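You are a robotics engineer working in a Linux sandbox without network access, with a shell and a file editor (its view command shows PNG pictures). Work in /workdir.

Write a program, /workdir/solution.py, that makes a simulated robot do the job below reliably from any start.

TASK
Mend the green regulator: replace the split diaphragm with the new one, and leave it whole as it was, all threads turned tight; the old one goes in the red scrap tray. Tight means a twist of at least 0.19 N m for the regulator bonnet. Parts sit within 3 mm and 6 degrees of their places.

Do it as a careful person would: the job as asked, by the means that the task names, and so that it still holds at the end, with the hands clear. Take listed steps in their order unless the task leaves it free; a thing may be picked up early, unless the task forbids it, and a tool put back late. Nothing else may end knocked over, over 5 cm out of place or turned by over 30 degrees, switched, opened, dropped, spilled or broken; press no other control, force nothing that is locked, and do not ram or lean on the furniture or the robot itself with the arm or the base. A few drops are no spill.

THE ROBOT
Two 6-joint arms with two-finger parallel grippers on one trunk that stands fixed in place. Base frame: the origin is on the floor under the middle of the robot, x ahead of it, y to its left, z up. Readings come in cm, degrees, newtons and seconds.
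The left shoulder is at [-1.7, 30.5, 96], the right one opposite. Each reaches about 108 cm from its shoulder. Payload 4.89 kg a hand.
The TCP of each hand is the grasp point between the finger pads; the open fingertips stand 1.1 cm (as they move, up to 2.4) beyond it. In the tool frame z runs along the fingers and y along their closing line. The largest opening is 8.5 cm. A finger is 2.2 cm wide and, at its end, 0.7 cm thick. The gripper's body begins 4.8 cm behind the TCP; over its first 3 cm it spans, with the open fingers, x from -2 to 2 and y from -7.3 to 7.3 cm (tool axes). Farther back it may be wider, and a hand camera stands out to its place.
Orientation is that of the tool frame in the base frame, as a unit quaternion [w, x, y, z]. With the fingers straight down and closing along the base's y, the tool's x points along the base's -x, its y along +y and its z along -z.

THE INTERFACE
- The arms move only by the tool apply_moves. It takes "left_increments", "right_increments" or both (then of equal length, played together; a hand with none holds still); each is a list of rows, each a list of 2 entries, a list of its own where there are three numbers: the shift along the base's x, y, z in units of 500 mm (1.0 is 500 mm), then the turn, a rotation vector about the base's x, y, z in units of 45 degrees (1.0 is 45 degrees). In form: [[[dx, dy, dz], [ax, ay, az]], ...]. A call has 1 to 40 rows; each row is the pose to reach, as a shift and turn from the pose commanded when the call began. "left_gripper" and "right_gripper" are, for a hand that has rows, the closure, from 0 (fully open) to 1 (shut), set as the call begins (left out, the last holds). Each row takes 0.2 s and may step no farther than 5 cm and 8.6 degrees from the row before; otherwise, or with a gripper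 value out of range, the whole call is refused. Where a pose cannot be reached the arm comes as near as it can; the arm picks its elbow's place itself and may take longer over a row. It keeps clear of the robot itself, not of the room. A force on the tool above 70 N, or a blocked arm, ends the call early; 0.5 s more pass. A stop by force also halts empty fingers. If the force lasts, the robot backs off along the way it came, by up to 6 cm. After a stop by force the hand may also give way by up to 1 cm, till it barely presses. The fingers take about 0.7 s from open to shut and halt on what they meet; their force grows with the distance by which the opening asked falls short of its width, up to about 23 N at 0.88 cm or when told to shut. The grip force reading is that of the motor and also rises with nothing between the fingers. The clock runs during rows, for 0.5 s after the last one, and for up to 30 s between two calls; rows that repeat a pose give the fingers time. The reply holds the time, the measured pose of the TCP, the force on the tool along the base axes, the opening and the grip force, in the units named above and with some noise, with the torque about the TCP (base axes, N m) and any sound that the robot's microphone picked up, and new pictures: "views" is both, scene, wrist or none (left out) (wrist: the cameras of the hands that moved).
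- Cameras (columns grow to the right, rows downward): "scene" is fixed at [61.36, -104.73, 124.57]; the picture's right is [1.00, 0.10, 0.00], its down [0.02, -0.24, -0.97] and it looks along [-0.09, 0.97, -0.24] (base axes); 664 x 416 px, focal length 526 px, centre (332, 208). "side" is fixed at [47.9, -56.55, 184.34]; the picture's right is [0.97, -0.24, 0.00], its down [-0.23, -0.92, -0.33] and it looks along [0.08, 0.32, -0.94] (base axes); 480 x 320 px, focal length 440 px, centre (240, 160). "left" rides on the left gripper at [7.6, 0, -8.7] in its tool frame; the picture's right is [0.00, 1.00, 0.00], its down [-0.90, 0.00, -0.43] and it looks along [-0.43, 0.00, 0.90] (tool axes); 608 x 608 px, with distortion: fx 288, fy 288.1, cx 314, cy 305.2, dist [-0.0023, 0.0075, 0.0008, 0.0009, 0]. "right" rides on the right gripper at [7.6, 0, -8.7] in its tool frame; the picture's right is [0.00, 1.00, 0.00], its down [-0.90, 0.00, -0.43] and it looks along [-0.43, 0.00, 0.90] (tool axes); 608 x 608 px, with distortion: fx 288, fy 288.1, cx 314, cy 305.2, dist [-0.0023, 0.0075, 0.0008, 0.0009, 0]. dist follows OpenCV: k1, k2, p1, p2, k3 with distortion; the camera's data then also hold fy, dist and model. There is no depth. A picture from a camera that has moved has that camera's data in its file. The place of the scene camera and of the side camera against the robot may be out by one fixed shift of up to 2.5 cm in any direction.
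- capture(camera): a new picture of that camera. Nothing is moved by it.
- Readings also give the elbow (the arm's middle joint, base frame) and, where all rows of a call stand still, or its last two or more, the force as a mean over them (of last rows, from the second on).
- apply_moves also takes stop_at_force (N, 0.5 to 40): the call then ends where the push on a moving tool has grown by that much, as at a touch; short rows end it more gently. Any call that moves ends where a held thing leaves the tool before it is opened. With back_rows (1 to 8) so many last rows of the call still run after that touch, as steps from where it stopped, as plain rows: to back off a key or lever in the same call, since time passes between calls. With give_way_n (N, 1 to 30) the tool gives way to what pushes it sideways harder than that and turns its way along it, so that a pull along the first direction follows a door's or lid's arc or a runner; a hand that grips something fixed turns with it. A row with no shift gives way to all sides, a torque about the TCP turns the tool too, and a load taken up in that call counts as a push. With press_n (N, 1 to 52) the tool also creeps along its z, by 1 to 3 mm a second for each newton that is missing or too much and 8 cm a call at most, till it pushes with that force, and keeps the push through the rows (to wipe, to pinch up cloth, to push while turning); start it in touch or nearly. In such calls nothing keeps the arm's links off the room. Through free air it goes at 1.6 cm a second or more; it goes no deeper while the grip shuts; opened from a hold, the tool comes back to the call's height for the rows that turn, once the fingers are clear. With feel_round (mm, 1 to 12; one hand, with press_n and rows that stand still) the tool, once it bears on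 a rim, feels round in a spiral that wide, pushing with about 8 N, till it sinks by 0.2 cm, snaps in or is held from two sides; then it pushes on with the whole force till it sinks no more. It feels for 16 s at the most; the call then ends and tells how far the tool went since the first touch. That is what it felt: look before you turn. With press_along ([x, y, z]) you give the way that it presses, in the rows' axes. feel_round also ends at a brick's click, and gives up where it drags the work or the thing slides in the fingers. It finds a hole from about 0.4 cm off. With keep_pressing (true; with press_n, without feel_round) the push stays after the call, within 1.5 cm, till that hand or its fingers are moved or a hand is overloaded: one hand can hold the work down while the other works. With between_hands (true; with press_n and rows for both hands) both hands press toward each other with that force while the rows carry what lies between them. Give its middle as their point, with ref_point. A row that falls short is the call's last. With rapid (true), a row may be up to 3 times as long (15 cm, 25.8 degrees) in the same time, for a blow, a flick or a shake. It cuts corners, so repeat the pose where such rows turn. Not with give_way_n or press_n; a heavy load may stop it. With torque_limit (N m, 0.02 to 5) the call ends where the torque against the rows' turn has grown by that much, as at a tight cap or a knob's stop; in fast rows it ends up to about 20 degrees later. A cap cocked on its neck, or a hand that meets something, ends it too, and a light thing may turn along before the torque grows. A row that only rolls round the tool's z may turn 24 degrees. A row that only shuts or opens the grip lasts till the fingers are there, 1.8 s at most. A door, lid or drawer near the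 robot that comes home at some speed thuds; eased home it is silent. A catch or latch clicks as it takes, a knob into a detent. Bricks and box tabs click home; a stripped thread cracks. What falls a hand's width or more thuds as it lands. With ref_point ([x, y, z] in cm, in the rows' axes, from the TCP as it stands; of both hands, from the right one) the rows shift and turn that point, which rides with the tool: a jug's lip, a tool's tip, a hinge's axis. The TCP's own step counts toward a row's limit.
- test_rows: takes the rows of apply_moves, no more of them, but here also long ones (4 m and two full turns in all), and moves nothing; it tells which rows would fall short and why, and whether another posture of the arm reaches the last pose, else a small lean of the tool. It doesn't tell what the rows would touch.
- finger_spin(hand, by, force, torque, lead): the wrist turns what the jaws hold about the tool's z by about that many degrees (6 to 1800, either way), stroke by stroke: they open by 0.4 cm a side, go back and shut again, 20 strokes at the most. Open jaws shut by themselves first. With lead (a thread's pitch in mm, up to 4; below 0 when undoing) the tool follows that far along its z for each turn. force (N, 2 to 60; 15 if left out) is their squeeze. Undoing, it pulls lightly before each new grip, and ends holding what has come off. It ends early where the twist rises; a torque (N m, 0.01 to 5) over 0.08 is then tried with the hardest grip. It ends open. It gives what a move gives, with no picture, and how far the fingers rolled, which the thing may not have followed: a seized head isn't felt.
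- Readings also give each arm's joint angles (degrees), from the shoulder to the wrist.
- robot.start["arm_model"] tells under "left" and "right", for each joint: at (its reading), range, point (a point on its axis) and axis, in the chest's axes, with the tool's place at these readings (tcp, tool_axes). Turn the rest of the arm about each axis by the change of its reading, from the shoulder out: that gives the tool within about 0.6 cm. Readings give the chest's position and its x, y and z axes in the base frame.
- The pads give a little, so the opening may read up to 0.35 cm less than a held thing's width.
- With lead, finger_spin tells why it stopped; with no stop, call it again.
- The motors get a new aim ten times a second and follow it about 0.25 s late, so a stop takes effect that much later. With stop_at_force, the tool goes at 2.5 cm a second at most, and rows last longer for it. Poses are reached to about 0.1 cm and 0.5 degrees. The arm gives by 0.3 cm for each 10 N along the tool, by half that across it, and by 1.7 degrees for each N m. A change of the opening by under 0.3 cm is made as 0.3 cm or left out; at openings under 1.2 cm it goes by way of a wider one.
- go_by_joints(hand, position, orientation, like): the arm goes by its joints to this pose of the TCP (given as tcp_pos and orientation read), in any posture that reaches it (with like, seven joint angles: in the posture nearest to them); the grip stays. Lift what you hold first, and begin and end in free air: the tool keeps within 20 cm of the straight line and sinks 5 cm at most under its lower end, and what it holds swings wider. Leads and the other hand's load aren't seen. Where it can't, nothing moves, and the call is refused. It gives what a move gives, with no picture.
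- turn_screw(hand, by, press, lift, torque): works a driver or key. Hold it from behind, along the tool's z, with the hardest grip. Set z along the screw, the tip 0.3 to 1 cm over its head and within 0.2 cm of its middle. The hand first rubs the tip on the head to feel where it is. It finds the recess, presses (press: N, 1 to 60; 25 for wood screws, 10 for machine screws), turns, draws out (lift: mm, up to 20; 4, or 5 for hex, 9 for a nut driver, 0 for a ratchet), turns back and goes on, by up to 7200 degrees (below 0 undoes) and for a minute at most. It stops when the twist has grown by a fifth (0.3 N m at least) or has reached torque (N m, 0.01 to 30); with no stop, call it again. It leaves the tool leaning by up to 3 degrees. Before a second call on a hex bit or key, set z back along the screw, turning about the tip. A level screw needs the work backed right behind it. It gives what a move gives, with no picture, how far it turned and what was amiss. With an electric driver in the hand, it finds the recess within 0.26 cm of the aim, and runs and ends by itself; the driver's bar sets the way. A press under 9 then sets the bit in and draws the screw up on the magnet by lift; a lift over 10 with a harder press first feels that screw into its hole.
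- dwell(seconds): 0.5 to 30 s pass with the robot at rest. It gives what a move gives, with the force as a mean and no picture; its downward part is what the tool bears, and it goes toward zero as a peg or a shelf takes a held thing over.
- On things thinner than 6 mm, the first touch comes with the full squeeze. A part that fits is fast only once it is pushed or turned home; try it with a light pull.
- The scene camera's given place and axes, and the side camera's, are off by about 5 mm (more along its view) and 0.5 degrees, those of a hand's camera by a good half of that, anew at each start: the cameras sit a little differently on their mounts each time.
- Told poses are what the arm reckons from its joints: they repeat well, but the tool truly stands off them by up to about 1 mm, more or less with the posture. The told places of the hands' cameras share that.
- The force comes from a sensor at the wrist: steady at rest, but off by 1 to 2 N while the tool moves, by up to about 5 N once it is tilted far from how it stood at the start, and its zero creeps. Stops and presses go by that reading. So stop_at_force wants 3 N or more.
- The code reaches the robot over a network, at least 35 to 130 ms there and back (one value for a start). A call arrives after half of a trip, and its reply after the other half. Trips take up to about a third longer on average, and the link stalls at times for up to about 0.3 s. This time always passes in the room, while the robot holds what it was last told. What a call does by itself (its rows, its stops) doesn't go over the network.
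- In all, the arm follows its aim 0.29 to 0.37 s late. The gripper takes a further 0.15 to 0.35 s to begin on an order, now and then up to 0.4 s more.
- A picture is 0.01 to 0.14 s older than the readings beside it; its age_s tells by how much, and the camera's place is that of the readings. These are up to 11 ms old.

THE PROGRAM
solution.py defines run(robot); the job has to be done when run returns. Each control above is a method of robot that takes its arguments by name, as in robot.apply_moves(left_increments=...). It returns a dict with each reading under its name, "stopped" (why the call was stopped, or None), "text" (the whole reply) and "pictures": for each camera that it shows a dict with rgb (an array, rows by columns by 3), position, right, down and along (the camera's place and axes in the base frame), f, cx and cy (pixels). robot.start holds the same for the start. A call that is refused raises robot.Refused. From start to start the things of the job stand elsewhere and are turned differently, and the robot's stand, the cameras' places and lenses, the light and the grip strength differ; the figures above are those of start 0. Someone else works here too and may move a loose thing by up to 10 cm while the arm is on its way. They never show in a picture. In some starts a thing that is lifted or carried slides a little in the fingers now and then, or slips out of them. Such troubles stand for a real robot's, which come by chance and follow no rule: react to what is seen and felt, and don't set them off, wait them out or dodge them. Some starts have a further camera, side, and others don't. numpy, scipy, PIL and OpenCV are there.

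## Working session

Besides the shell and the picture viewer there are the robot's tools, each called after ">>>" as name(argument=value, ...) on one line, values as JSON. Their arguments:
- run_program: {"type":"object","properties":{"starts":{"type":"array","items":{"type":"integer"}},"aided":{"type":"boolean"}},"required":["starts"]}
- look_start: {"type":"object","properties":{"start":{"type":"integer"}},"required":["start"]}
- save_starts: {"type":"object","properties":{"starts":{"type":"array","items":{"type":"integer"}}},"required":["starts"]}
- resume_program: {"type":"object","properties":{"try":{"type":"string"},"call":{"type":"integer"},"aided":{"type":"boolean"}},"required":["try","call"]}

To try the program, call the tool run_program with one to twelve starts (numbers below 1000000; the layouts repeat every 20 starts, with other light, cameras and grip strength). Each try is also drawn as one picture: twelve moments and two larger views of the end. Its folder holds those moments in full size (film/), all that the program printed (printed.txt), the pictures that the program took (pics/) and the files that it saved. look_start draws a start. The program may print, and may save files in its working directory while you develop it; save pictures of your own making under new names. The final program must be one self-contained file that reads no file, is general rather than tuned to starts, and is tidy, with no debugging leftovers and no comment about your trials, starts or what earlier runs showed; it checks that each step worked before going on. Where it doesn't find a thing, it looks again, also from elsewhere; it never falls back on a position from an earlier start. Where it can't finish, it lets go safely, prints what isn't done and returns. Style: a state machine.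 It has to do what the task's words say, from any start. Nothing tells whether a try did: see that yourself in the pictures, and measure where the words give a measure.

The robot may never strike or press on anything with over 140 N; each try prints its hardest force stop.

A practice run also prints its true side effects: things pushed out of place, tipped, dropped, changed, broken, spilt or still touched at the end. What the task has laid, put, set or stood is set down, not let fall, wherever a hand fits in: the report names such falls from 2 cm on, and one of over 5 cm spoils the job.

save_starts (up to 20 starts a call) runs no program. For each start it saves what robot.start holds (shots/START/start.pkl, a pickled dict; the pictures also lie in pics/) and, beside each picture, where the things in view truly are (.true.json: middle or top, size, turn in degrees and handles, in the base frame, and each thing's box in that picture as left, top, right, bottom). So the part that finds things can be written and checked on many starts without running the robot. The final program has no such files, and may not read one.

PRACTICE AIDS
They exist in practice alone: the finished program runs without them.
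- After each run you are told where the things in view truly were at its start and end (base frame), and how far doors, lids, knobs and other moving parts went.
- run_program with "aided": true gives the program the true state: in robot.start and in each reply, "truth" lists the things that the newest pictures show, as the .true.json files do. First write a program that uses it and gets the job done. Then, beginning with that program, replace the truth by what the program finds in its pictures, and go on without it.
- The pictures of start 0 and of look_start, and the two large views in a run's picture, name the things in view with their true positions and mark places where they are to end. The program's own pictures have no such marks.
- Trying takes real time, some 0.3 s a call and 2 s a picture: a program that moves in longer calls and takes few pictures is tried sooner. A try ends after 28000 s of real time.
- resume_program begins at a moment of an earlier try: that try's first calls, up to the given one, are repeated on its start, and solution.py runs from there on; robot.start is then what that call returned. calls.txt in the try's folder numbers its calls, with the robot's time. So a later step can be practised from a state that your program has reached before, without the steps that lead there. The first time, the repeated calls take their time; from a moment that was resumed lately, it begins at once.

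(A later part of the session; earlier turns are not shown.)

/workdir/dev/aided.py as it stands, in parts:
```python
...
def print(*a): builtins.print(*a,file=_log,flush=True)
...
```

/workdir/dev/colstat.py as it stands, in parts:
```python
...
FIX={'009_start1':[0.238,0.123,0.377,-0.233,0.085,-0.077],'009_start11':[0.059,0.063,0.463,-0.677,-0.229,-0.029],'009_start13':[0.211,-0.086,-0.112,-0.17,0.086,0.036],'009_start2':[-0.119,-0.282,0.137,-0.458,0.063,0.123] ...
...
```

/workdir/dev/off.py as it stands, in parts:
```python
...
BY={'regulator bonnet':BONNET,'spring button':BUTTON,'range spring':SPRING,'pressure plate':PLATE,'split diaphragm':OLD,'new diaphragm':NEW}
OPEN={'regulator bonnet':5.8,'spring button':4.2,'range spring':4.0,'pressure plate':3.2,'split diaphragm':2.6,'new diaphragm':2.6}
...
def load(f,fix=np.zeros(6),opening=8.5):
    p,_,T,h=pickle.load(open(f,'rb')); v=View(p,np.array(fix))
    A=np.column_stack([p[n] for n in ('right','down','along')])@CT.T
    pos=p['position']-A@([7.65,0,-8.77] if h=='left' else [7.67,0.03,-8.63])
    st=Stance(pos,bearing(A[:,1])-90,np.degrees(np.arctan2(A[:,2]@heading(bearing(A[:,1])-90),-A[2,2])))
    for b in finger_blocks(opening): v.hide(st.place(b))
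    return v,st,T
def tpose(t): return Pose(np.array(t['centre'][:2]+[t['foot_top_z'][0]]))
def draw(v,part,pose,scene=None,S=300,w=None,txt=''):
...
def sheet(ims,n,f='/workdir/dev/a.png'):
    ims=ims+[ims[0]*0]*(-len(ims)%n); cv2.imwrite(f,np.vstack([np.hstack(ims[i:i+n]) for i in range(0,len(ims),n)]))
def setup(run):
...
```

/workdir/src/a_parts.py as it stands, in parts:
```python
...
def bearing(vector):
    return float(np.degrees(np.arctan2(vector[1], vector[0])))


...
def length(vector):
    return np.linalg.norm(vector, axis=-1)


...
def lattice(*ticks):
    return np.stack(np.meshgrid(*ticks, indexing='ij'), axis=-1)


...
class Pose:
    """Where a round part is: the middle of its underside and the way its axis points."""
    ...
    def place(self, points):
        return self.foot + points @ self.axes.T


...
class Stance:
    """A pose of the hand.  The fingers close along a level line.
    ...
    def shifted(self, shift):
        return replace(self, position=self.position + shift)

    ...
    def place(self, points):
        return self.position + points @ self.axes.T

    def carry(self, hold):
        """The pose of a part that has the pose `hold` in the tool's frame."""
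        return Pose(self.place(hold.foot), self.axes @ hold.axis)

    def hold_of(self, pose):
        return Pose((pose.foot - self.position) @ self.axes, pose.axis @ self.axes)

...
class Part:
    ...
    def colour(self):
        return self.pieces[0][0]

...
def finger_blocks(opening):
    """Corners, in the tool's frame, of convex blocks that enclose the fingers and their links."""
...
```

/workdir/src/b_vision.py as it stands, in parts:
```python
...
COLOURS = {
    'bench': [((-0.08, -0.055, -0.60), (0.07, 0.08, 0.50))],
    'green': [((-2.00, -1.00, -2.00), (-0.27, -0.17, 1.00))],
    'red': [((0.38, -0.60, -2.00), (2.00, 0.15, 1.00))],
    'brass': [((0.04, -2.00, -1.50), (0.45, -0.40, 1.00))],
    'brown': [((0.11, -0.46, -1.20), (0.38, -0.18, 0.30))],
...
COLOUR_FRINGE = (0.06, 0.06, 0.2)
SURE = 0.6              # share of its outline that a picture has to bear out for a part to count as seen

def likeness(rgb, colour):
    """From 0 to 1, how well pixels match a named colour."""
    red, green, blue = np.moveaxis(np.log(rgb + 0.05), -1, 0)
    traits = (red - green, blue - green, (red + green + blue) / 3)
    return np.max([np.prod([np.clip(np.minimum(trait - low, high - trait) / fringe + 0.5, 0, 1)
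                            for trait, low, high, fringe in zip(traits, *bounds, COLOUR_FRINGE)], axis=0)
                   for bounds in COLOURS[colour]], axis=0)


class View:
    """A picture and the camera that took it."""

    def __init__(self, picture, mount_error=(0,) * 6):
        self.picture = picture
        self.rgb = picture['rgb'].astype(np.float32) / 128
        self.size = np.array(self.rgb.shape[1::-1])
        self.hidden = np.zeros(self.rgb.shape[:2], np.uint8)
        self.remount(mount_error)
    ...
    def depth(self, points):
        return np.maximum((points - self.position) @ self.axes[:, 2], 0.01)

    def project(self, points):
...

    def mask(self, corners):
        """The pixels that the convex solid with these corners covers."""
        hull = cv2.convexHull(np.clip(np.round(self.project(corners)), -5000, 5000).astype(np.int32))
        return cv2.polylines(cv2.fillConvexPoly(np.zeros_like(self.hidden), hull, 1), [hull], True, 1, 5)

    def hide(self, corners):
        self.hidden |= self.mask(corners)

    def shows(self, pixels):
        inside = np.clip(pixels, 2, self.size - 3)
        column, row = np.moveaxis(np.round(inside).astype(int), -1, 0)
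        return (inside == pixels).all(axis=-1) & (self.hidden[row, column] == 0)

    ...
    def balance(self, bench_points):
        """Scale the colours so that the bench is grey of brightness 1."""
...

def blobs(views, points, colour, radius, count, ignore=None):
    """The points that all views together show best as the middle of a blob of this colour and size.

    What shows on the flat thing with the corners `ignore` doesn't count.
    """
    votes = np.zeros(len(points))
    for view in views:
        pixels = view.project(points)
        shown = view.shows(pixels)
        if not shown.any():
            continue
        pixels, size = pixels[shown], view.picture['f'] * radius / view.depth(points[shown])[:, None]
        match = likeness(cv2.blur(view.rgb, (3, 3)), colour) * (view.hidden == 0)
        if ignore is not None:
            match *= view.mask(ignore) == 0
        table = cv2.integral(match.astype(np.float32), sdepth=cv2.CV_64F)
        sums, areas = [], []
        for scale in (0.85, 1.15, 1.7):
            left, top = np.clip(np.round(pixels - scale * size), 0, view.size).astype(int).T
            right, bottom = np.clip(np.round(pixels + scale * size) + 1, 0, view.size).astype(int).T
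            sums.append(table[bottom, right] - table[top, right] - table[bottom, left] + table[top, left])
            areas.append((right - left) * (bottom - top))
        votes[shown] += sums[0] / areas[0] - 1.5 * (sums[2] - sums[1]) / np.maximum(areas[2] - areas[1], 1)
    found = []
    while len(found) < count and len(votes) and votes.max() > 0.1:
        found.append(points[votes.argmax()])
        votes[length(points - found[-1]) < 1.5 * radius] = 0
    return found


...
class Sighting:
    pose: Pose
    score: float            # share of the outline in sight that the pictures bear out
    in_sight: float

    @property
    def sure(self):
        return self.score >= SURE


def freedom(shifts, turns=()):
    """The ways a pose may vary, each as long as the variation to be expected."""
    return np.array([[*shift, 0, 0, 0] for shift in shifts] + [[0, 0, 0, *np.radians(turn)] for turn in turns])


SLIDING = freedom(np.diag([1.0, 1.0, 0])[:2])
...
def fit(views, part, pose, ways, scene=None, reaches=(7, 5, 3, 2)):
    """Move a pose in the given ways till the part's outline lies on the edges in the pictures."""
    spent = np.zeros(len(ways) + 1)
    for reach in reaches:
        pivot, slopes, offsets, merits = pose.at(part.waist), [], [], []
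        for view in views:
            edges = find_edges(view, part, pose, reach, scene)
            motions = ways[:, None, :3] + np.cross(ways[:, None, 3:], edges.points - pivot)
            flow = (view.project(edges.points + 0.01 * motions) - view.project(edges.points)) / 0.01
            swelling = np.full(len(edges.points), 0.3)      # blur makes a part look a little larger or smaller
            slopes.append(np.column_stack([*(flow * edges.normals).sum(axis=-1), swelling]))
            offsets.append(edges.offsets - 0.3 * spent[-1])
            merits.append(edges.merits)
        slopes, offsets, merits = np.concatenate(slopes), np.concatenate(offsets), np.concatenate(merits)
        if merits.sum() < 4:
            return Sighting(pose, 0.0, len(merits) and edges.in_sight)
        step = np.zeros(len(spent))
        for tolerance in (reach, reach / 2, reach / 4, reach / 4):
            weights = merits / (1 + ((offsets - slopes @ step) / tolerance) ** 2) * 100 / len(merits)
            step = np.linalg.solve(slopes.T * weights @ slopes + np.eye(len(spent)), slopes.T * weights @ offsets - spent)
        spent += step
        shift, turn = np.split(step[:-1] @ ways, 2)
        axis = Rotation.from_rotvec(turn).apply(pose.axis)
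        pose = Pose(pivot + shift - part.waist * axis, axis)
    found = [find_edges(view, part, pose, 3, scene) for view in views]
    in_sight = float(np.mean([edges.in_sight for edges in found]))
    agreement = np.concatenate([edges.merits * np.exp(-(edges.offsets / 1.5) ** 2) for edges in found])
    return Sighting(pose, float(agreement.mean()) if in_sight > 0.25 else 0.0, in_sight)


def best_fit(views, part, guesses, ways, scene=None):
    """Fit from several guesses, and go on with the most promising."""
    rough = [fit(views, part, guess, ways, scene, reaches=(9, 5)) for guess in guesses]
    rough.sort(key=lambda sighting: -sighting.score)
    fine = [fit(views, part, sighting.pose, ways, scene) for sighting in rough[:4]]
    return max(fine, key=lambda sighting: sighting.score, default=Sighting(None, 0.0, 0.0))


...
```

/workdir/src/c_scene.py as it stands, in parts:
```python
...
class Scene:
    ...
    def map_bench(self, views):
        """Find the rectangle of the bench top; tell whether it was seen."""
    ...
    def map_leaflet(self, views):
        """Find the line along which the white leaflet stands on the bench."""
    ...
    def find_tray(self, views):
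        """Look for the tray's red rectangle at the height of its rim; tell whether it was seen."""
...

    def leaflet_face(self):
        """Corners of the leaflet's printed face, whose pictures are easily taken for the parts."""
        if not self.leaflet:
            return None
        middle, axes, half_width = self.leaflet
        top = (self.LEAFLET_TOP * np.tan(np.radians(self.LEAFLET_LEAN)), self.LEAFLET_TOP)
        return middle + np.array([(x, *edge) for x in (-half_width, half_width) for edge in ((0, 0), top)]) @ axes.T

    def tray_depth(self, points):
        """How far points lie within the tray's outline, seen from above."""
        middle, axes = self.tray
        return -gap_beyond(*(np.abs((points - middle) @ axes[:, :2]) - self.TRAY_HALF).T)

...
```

View /workdir/dev/a.png

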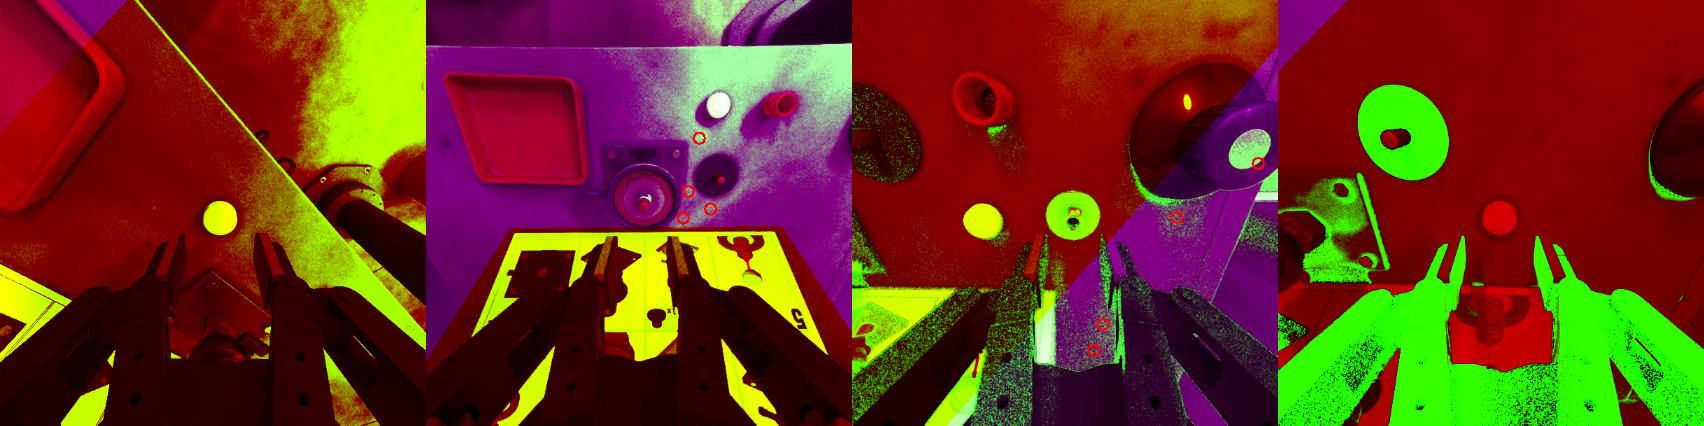

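```bash
cd /workdir && python3 - <<'E'
s=open('src/b_vision.py').read()
old=s[s.index("    def mask(self"):s.index("    def hide(self")]
new='''    def mask(self, points):
        """The pixels covered by the convex solid that these points span, and a margin."""
        covered, points = np.zeros_like(self.hidden), points[self.depth(points) > 1]
        if len(points):
            hull = cv2.convexHull(np.round(self.project(points)).astype(np.int32))
            cv2.polylines(cv2.fillConvexPoly(covered, hull, 1), [hull], True, 1, 5)
        return covered

'''
s=s.replace(old,new).replace("def hide(self, corners):\n        self.hidden |= self.mask(corners)","def hide(self, points):\n        self.hidden |= self.mask(points)")
old=s[s.index("def likeness"):s.index("class View")]
new='''def traits(rgb):
    red, green, blue = np.moveaxis(np.log(rgb + 0.05), -1, 0)
    return red - green, blue - green, (red + green + blue) / 3


def likeness(rgb, colour):
    """From 0 to 1, how well pixels match a named colour."""
    values = traits(rgb)
    return np.max([np.prod([np.clip(np.minimum(value - low, high - value) / fringe + 0.5, 0, 1)
                            for value, low, high, fringe in zip(values, *bounds, COLOUR_FRINGE)], axis=0)
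                   for bounds in COLOURS[colour]], axis=0)


'''
s=s.replace(old,new)
old=s[s.index("def blobs"):s.index("    found = []\n    while")]
new='''def blobs(views, points, colour, radius, count, ignore=None):
    """The points that all views together show best as the middle of a blob of this colour and size.

    What shows on the flat thing spanned by the points `ignore` doesn't count.
    """
    votes = np.zeros(len(points))
    for view in views:
        usable = (view.hidden if ignore is None else view.hidden | view.mask(ignore)) == 0
        rgb = cv2.blur(view.rgb, (3, 3))
        layers = [likeness(rgb, colour), *(value / fringe for value, fringe in zip(traits(rgb), COLOUR_FRINGE)), 1]
        table = cv2.integral(np.dstack([usable * layer for layer in layers]).astype(float))
        pixels = view.project(points)
        shown = view.shows(pixels)
        pixels, size = pixels[shown], view.picture['f'] * radius / view.depth(points[shown])[:, None]

        def box_sums(scale):
            left, top = np.clip(np.round(pixels - scale * size), 0, view.size).astype(int).T
            right, bottom = np.clip(np.round(pixels + scale * size) + 1, 0, view.size).astype(int).T
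            return table[bottom, right] - table[top, right] - table[bottom, left] + table[top, left]

        core, ring = box_sums(0.85), box_sums(1.7) - box_sums(1.15)
        filled = np.clip(core[:, -1] / (1.7 * size[:, 0]) ** 2, 0, 1)
        core, ring = (sums[:, :-1] / np.maximum(sums[:, -1:], 1) for sums in (core, ring))
        contrast = length(core[:, 1:] - ring[:, 1:])
        votes[shown] += filled * (core[:, 0] - 0.7 * ring[:, 0]) * contrast / (contrast + 1)
'''
s=s.replace(old,new).replace("votes.max() > 0.1:","votes.max() > 0.05:")
s=s.replace("""    @property
    def sure(self):
        return self.score >= SURE""","""    @property
    def sure(self):
        return self.score >= SURE""")
s=s.replace("return Sighting(pose, float(agreement.mean()) if in_sight > 0.25 else 0.0, in_sight)","return Sighting(pose, float(agreement.mean() * min(in_sight / 0.5, 1)) if in_sight else 0.0, in_sight)")
open('src/b_vision.py','w').write(s)
s=open('src/c_scene.py').read()
old=s[s.index("    def leaflet_face"):s.index("    def tray_depth")]
new='''    def leaflet_face(self):
        """Points over the leaflet's printed face, whose pictures are easily taken for the parts."""
        if not self.leaflet:
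            return None
        middle, axes, half_width = self.leaflet
        points = lattice(np.linspace(-half_width, half_width, 25), [0.0], np.linspace(0, self.LEAFLET_TOP, 20))
        points[..., 1] = points[..., 2] * np.tan(np.radians(self.LEAFLET_LEAN))
        return middle + points.reshape(-1, 3) @ axes.T

'''
open('src/c_scene.py','w').write(s.replace(old,new))
E
cd dev && time python3 t4.py
```

```text
('bonnet', 'false') 164 [0.   0.   0.   0.1  0.26 0.38 0.42]
('bonnet', 'true') 56 [0.8  0.87 0.89 0.93 0.95 0.97 0.97]
('new diaphragm', 'false') 164 [0.   0.   0.   0.13 0.27 0.39 0.51]
('new diaphragm', 'true') 75 [0.84 0.89 0.91 0.95 0.97 0.98 0.98]
('pressure plate', 'false') 164 [0.05 0.11 0.15 0.24 0.35 0.42 0.47]
('pressure plate', 'true') 49 [0.71 0.73 0.75 0.83 0.9  0.92 0.93]
('range spring', 'false') 164 [0.   0.   0.   0.35 0.46 0.56 0.64]
('range spring', 'true') 68 [0.62 0.71 0.82 0.91 0.97 0.98 0.99]
('spring button', 'false') 164 [0.   0.   0.1  0.2  0.32 0.41 0.48]
('spring button', 'true') 94 [0.   0.73 0.83 0.97 0.99 1.   1.  ]
32
real	1m14.678s
user	1m11.900s
sys	0m2.884s
```

```bash
cd /workdir/dev && cat > t6.py <<'E'
from off import *
import json
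def stance(s,h):
    q=s[h+'_orientation']; A=Rotation.from_quat(q[1:]+q[:1]).as_matrix(); return Stance(np.array(s[h+'_tcp_pos']),bearing(A[:,1])-90)
pts=lattice(np.arange(25,110,1.5),np.arange(-75,76,1.5),np.arange(60,116,2.)).reshape(-1,3)
for i in range(20):
    s=pickle.load(open(f'../shots/{i}/start.pkl','rb')); T={}
    for f in glob.glob(f'../shots/{i}/pics/*.true.json'):
        for t in json.load(open(f))['things']: T[t['name']]=t
    b=np.array(T['regulator bonnet']['centre']); V={k:View(p) for k,p in s['pictures'].items()}
    for h in ('left','right'):
        for bl in finger_blocks(8.5): V[h].hide(stance(s,h).place(bl))
    out=[]
    for names in (('scene','left','right','side'),('scene','left','right')):
        t=time.time(); c=blobs([V[n] for n in names],pts,'green',4.2,4); d=[length(x-b) for x in c]; k=int(np.argmin(d)); out.append('%d %s first %s'%(k,c[k]-b,c[0]-b if k else ''))
    print(i,[n for n in V if V[n].shows(V[n].project(b))],*out,round(time.time()-t,1))
E
python3 t6.py
cat > t7.py <<'E'
from off import *
import collections
R=collections.defaultdict(list); ims=[]
for run in FIX:
    sc,fix,V,T,true,dz=setup(run); sc.map_bench(V[:3]); sc.map_leaflet(V[:3]); sc.find_tray(V[:3]); hold=None
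    for f in sorted(glob.glob(f'/workdir/runs/{run}/0*.pkl')):
        t=os.path.basename(f)[:-4].split('_',2)
        if t[1] not in ('at','lift','over'): continue
        part=BY[t[2]]; v,st,T=load(f,fix,OPEN[t[2]] if t[1]=='at' else part.width); v.balance(sc.bench_points)
        if t[1]=='at':
            s=fit([v],part,tpose(T[t[2]]),SLIDING); hold=st.hold_of(s.pose); hold=Pose(hold.foot*(1,0,1),hold.axis); continue
        if t[0]=='009': hold=Pose(hold.foot*(1,0,1)+[0,0,0.0],hold.axis)
        x,y,z=st.axes.T; ways=freedom([.1*x,.05*y,.5*z],[3*y])
        s=best_fit([v],part,[st.shifted(d*z).carry(hold) for d in (0,.5,1)],ways); h=st.hold_of(s.pose)
        r=[*(h.foot-hold.foot),np.degrees(np.arctan2(h.axis[0],-h.axis[2])),s.score,s.in_sight]; R[part.name,t[1]].append(r)
        if abs(r[0])>.07 or abs(r[2])>.15 or s.score<.62 or abs(r[3])>2: print(run,t,np.array(r),T[t[2]]['tilt'],tpose(T[t[2]]).foot-s.pose.foot); ims.append(draw(v,part,s.pose,txt='%s %s %.2f'%(run[9:],t[0],s.score)))
for k in sorted(R): a=np.array(R[k]); print(k,len(a),np.median(a,0),a.std(0))
sheet(ims[:18],6)
E
python3 t7.py
```

```text
0 ['scene', 'side'] 3 [-1.  -1.1  0.5] first [ 0.5  0.4 -5.5] 0 [ 0.5  0.4 -5.5] first  0.3
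1 ['scene', 'left', 'side'] 0 [-1.1 -0.2 -3.5] first  0 [-1.1 -1.7 -3.5] first  0.2
2 ['scene', 'side'] 3 [-1.5 -0.2  0.5] first [ 1.5 -1.7 -5.5] 1 [ 6.  -1.7 -9.5] first [ 28.5  -1.7 -13.5] 0.3
3 ['scene', 'right', 'side'] 1 [-1.5 -1.7  0.5] first [ 0.  -0.2 -5.5] 0 [ 0.  -0.2 -3.5] first  0.3
4 ['scene', 'right', 'side'] 2 [-1.5 -2.1  0.5] first [ 0.   0.9 -5.5] 0 [ 0.  -2.1 -3.5] first  0.3
5 ['scene', 'left', 'side'] 0 [ 0.4 -0.2 -3.5] first  0 [ 0.4 -0.2 -3.5] first  0.2
6 ['scene', 'right', 'side'] 1 [-2.5 -1.1  0.5] first [ 0.5  0.4 -5.5] 0 [ 2.   0.4 -5.5] first  0.4
7 ['scene', 'right', 'side'] 0 [ 0.  -0.6 -3.5] first  0 [ 0.   0.9 -3.5] first  0.3
8 ['scene', 'right', 'side'] 2 [-3.  -1.2  0.5] first [ 1.5  0.3 -5.5] 0 [ 1.5  0.3 -5.5] first  0.3
9 ['scene', 'right', 'side'] 0 [-0.6 -0.1 -3.5] first  0 [-0.6 -0.1 -3.5] first  0.3
10 ['scene', 'right', 'side'] 0 [ 0.5 -0.7 -3.5] first  0 [ 2.  -0.7 -5.5] first  0.3
11 ['scene', 'right', 'side'] 3 [-1.5 -2.1  0.5] first [ 0.  -0.6 -5.5] 0 [ 0.  -0.6 -5.5] first  0.3
12 ['scene', 'side'] 0 [ 0.   1.3 -5.5] first  0 [22.5 -1.7 -7.5] first  0.3
13 ['scene', 'right', 'side'] 0 [-1.5 -0.2 -3.5] first  0 [-1.5 -0.2 -3.5] first  0.3
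14 ['scene', 'right', 'side'] 1 [-1.5 -2.1  0.5] first [ 0.  -0.6 -5.5] 0 [ 0.  -0.6 -5.5] first  0.3
15 ['scene', 'side'] 0 [ 0.  -0.2 -5.5] first  2 [18.  -3.2 -7.5] first [24.  -1.7 -9.5] 0.3
16 ['scene', 'side'] 2 [ 0.  -1.7  0.5] first [ 0.   1.3 -5.5] 2 [ 22.5  56.8 -29.5] first [ 22.5  65.8 -33.5] 0.3
17 ['scene', 'side'] 1 [-2.5 -0.7 -1.5] first [ 0.5  0.8 -7.5] 1 [-2.5 -0.7 -3.5] first [23.  -0.7 -9.5] 0.2
18 ['scene', 'left', 'side'] 0 [-0.7 -0.6 -3.5] first  2 [ 0.8 -0.6 -5.5] first [ 6.8 -2.1 -9.5] 0.2
19 ['scene', 'right', 'side'] 2 [-1.5 -1.7  2.5] first [ 0.  -0.2 -3.5] 0 [ 0.  -0.2 -3.5] first  0.3
009_start1 ['029', 'over', 'pressure plate'] [ -0.16  -0.03   0.6  -11.67   0.78   0.5 ] 0 [-0.15 -0.08  0.62]
009_start1 ['048', 'lift', 'pressure plate'] [-0.22 -0.04  0.44  5.37  0.76  0.53] 0 [-0.24 -0.16  0.43]
009_start1 ['049', 'over', 'pressure plate'] [ 0.14 -0.   -0.15 -1.62  0.9   0.5 ] 0 [ 0.06  0.1  -0.21]
009_start1 ['060', 'lift', 'spring button'] [-0.11  0.02  0.12  1.89  0.83  0.64] 0 [ 0.03 -0.09  0.11]
009_start11 ['009', 'lift', 'regulator bonnet'] [0.17 0.05 0.57 0.24 0.92 0.84] 0 [ 0.01  0.   -0.08]
009_start11 ['010', 'over', 'regulator bonnet'] [ 0.17  0.04  0.62 -0.1   0.94  0.84] 0 [ 0.04 -0.04 -0.04]
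009_start11 ['017', 'over', 'spring button'] [-0.08  0.04  0.05  2.75  0.78  0.62] 0 [ 0.03 -0.11  0.04]
009_start11 ['028', 'lift', 'pressure plate'] [ 0.09  0.02  0.13 -7.47  0.79  0.5 ] 0 [0.13 0.01 0.11]
009_start11 ['029', 'over', 'pressure plate'] [-0.21  0.01  0.31  4.94  0.75  0.51] 0 [-0.14 -0.18  0.35]
009_start11 ['034', 'lift', 'split diaphragm'] [ 0.09  0.05 -0.09  0.51  0.95  0.54] 0 [ 0.08 -0.03 -0.08]
009_start11 ['048', 'lift', 'pressure plate'] [-0.23 -0.    0.39  4.91  0.76  0.5 ] 0 [-0.21 -0.2   0.39]
009_start11 ['054', 'lift', 'pressure plate'] [ 0.09  0.02  0.2  -8.16  0.75  0.51] 0 [0.11 0.06 0.22]
009_start11 ['055', 'over', 'pressure plate'] [ 0.09  0.04 -0.12 -0.44  0.83  0.49] 1 [ 0.11  0.06 -0.13]
009_start11 ['061', 'over', 'range spring'] [ 0.1   0.04  0.02 -0.36  0.94  0.56] 0 [ 0.01 -0.06  0.06]
009_start11 ['066', 'lift', 'spring button'] [-0.15  0.05  0.14  3.25  0.74  0.63] 1 [-0.03 -0.19  0.17]
009_start13 ['009', 'lift', 'regulator bonnet'] [ 0.07  0.03 -0.08  0.11  0.92  0.81] 0 [-0.05 -0.09 -0.05]
009_start13 ['022', 'lift', 'range spring'] [ 0.08  0.04 -0.02 -1.66  0.91  0.54] 0 [-0.06  0.    0.  ]
009_start13 ['023', 'over', 'range spring'] [ 0.07  0.03 -0.02 -1.24  0.98  0.54] 0 [-0.01 -0.08 -0.01]
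009_start13 ['028', 'lift', 'pressure plate'] [ 0.09  0.01  0.18 -7.76  0.76  0.51] 0 [ 0.05 -0.03  0.2 ]
009_start13 ['029', 'over', 'pressure plate'] [-0.16 -0.04  0.28  3.67  0.67  0.5 ] 1 [-0.16 -0.11  0.24]
009_start13 ['034', 'lift', 'split diaphragm'] [ 0.09  0.03 -0.09 -0.67  0.93  0.53] 0 [ 0.02 -0.04 -0.07]
009_start13 ['051', 'lift', 'pressure plate'] [-0.38 -0.    0.79 -6.67  0.74  0.54] 0 [-0.28  0.23  0.74]
009_start13 ['052', 'over', 'pressure plate'] [ 0.18  0.02 -0.27 -2.73  0.79  0.5 ] 0 [ 0.14  0.14 -0.26]
009_start13 ['063', 'lift', 'spring button'] [-0.09  0.02  0.12  1.05  0.91  0.6 ] 1 [-0.06 -0.05  0.05]
009_start2 ['009', 'lift', 'regulator bonnet'] [ 0.07  0.02 -0.07  0.48  0.95  0.82] 0 [-0.05  0.02 -0.09]
009_start2 ['017', 'over', 'spring button'] [-0.09  0.05  0.04  2.14  0.82  0.62] 0 [ 0.03 -0.07  0.15]
009_start2 ['028', 'lift', 'pressure plate'] [-0.06 -0.    0.38 -6.28  0.74  0.53] 0 [-0.06  0.01  0.38]
009_start2 ['029', 'over', 'pressure plate'] [ 0.2   0.02 -0.28 -2.37  0.79  0.5 ] 0 [-0.16  0.13 -0.23]
009_start2 ['034', 'lift', 'split diaphragm'] [ 0.08  0.02 -0.1  -0.49  0.94  0.54] 0 [ 0.04  0.08 -0.1 ]
009_start2 ['048', 'lift', 'pressure plate'] [ 0.07  0.04  0.12 -6.12  0.73  0.53] 0 [-0.09  0.13  0.1 ]
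009_start2 ['054', 'lift', 'pressure plate'] [ 0.1   0.03  0.14 -8.41  0.71  0.52] 0 [-0.12  0.08  0.15]
009_start2 ['055', 'over', 'pressure plate'] [ 0.12  0.02 -0.16 -1.61  0.84  0.49] 0 [ 0.08  0.1  -0.24]
009_start4 ['010', 'over', 'regulator bonnet'] [-0.07  0.02  0.03  0.28  0.91  0.82] 0 [-0.02  0.01  0.04]
009_start4 ['028', 'lift', 'pressure plate'] [  0.19   0.02   0.08 -11.52   0.66   0.49] 0 [0.19 0.22 0.15]
009_start4 ['029', 'over', 'pressure plate'] [-0.31  0.03  0.69 -7.5   0.83  0.52] 0 [-0.15 -0.17  0.77]
009_start4 ['034', 'lift', 'split diaphragm'] [ 0.12  0.02 -0.12 -0.29  0.95  0.54] 0 [ 0.1   0.08 -0.06]
009_start4 ['035', 'over', 'split diaphragm'] [ 0.08  0.   -0.1   0.14  0.93  0.54] 1 [ 0.08  0.1  -0.09]
009_start4 ['048', 'lift', 'pressure plate'] [-0.31  0.01  0.7  -7.42  0.82  0.53] 0 [-0.19 -0.15  0.71]
009_start4 ['049', 'over', 'pressure plate'] [  0.15   0.03   0.16 -10.42   0.62   0.51] 1 [0.22 0.18 0.07]
009_start8 ['009', 'lift', 'regulator bonnet'] [ 0.1   0.03 -0.15  0.69  0.91  0.8 ] 0 [ 0.05 -0.01 -0.1 ]
009_start8 ['016', 'lift', 'spring button'] [-0.06  0.02 -0.08  2.1   0.82  0.62] 0 [0.02 0.   0.12]
009_start8 ['017', 'over', 'spring button'] [-0.14  0.03  0.02  2.67  0.81  0.62] 0 [ 0.04 -0.15  0.18]
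009_start8 ['028', 'lift', 'pressure plate'] [ 0.01  0.02  0.31 -7.15  0.76  0.49] 0 [-0.    0.04  0.4 ]
009_start8 ['029', 'over', 'pressure plate'] [-0.26 -0.01  0.46  5.75  0.75  0.5 ] 0 [-0.18 -0.2   0.49]
009_start8 ['034', 'lift', 'split diaphragm'] [ 0.08  0.04 -0.06  0.14  0.94  0.55] 0 [ 0.12  0.08 -0.13]
009_start8 ['035', 'over', 'split diaphragm'] [ 0.07  0.04 -0.09 -0.72  0.98  0.55] 0 [ 0.12  0.01 -0.07]
009_start8 ['048', 'lift', 'pressure plate'] [-0.3  -0.    0.68 -8.12  0.88  0.51] 0 [-0.15 -0.21  0.66]
009_start8 ['054', 'lift', 'range spring'] [-0.12  0.03  0.07  1.8   0.97  0.56] 0 [ 0.11 -0.1   0.04]
009_start8 ['060', 'lift', 'spring button'] [-0.21  0.04  0.19  4.14  0.8   0.62] 1 [ 0.06 -0.19  0.17]
010_start12 ['010', 'over', 'regulator bonnet'] [-0.08  0.04 -0.03  0.57  0.94  0.81] 0 [ 0.02 -0.09 -0.03]
010_start12 ['028', 'lift', 'pressure plate'] [ 0.12  0.05  0.01 -8.19  0.8   0.51] 0 [0.08 0.07 0.06]
010_start12 ['034', 'lift', 'split diaphragm'] [ 0.11  0.05 -0.09 -0.3   0.96  0.54] 0 [ 0.1   0.01 -0.14]
010_start12 ['035', 'over', 'split diaphragm'] [ 0.08  0.04 -0.07 -0.43  0.93  0.54] 0 [ 0.02  0.08 -0.15]
('bonnet', 'lift') 12 [-0.02  0.03 -0.03  0.31  0.93  0.81] [0.07 0.01 0.18 0.16 0.01 0.01]
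('bonnet', 'over') 12 [ 0.01  0.02 -0.02  0.29  0.91  0.81] [0.07 0.01 0.18 0.18 0.03 0.01]
('new diaphragm', 'lift') 6 [ 0.03  0.03 -0.05  0.12  0.91  0.53] [0.01 0.01 0.03 0.28 0.05 0.01]
('new diaphragm', 'over') 6 [ 0.05  0.02 -0.07 -0.05  0.91  0.52] [0.02 0.01 0.02 0.26 0.01 0.  ]
('pressure plate', 'lift') 15 [ 0.06  0.01  0.2  -7.42  0.76  0.51] [0.18 0.02 0.26 4.69 0.05 0.02]
('pressure plate', 'over') 13 [ 0.05  0.02 -0.08 -1.61  0.79  0.5 ] [0.17 0.03 0.32 5.17 0.07 0.01]
('range spring', 'lift') 13 [ 0.    0.03 -0.02 -0.36  0.91  0.54] [0.05 0.01 0.06 0.91 0.04 0.02]
('range spring', 'over') 13 [ 0.02  0.03 -0.02 -0.1   0.93  0.54] [0.03 0.01 0.04 0.67 0.03 0.01]
('split diaphragm', 'lift') 7 [ 0.09  0.03 -0.09 -0.3   0.94  0.54] [0.03 0.01 0.03 0.37 0.01 0.01]
('split diaphragm', 'over') 7 [ 0.07  0.04 -0.08 -0.37  0.94  0.54] [0.03 0.02 0.03 0.32 0.02 0.01]
('spring button', 'lift') 12 [-0.05  0.03  0.03  1.43  0.9   0.62] [0.08 0.01 0.08 1.28 0.08 0.01]
('spring button', 'over') 12 [-0.04  0.03  0.03  0.99  0.83  0.62] [0.05 0.01 0.03 1.03 0.08 0.01]
```

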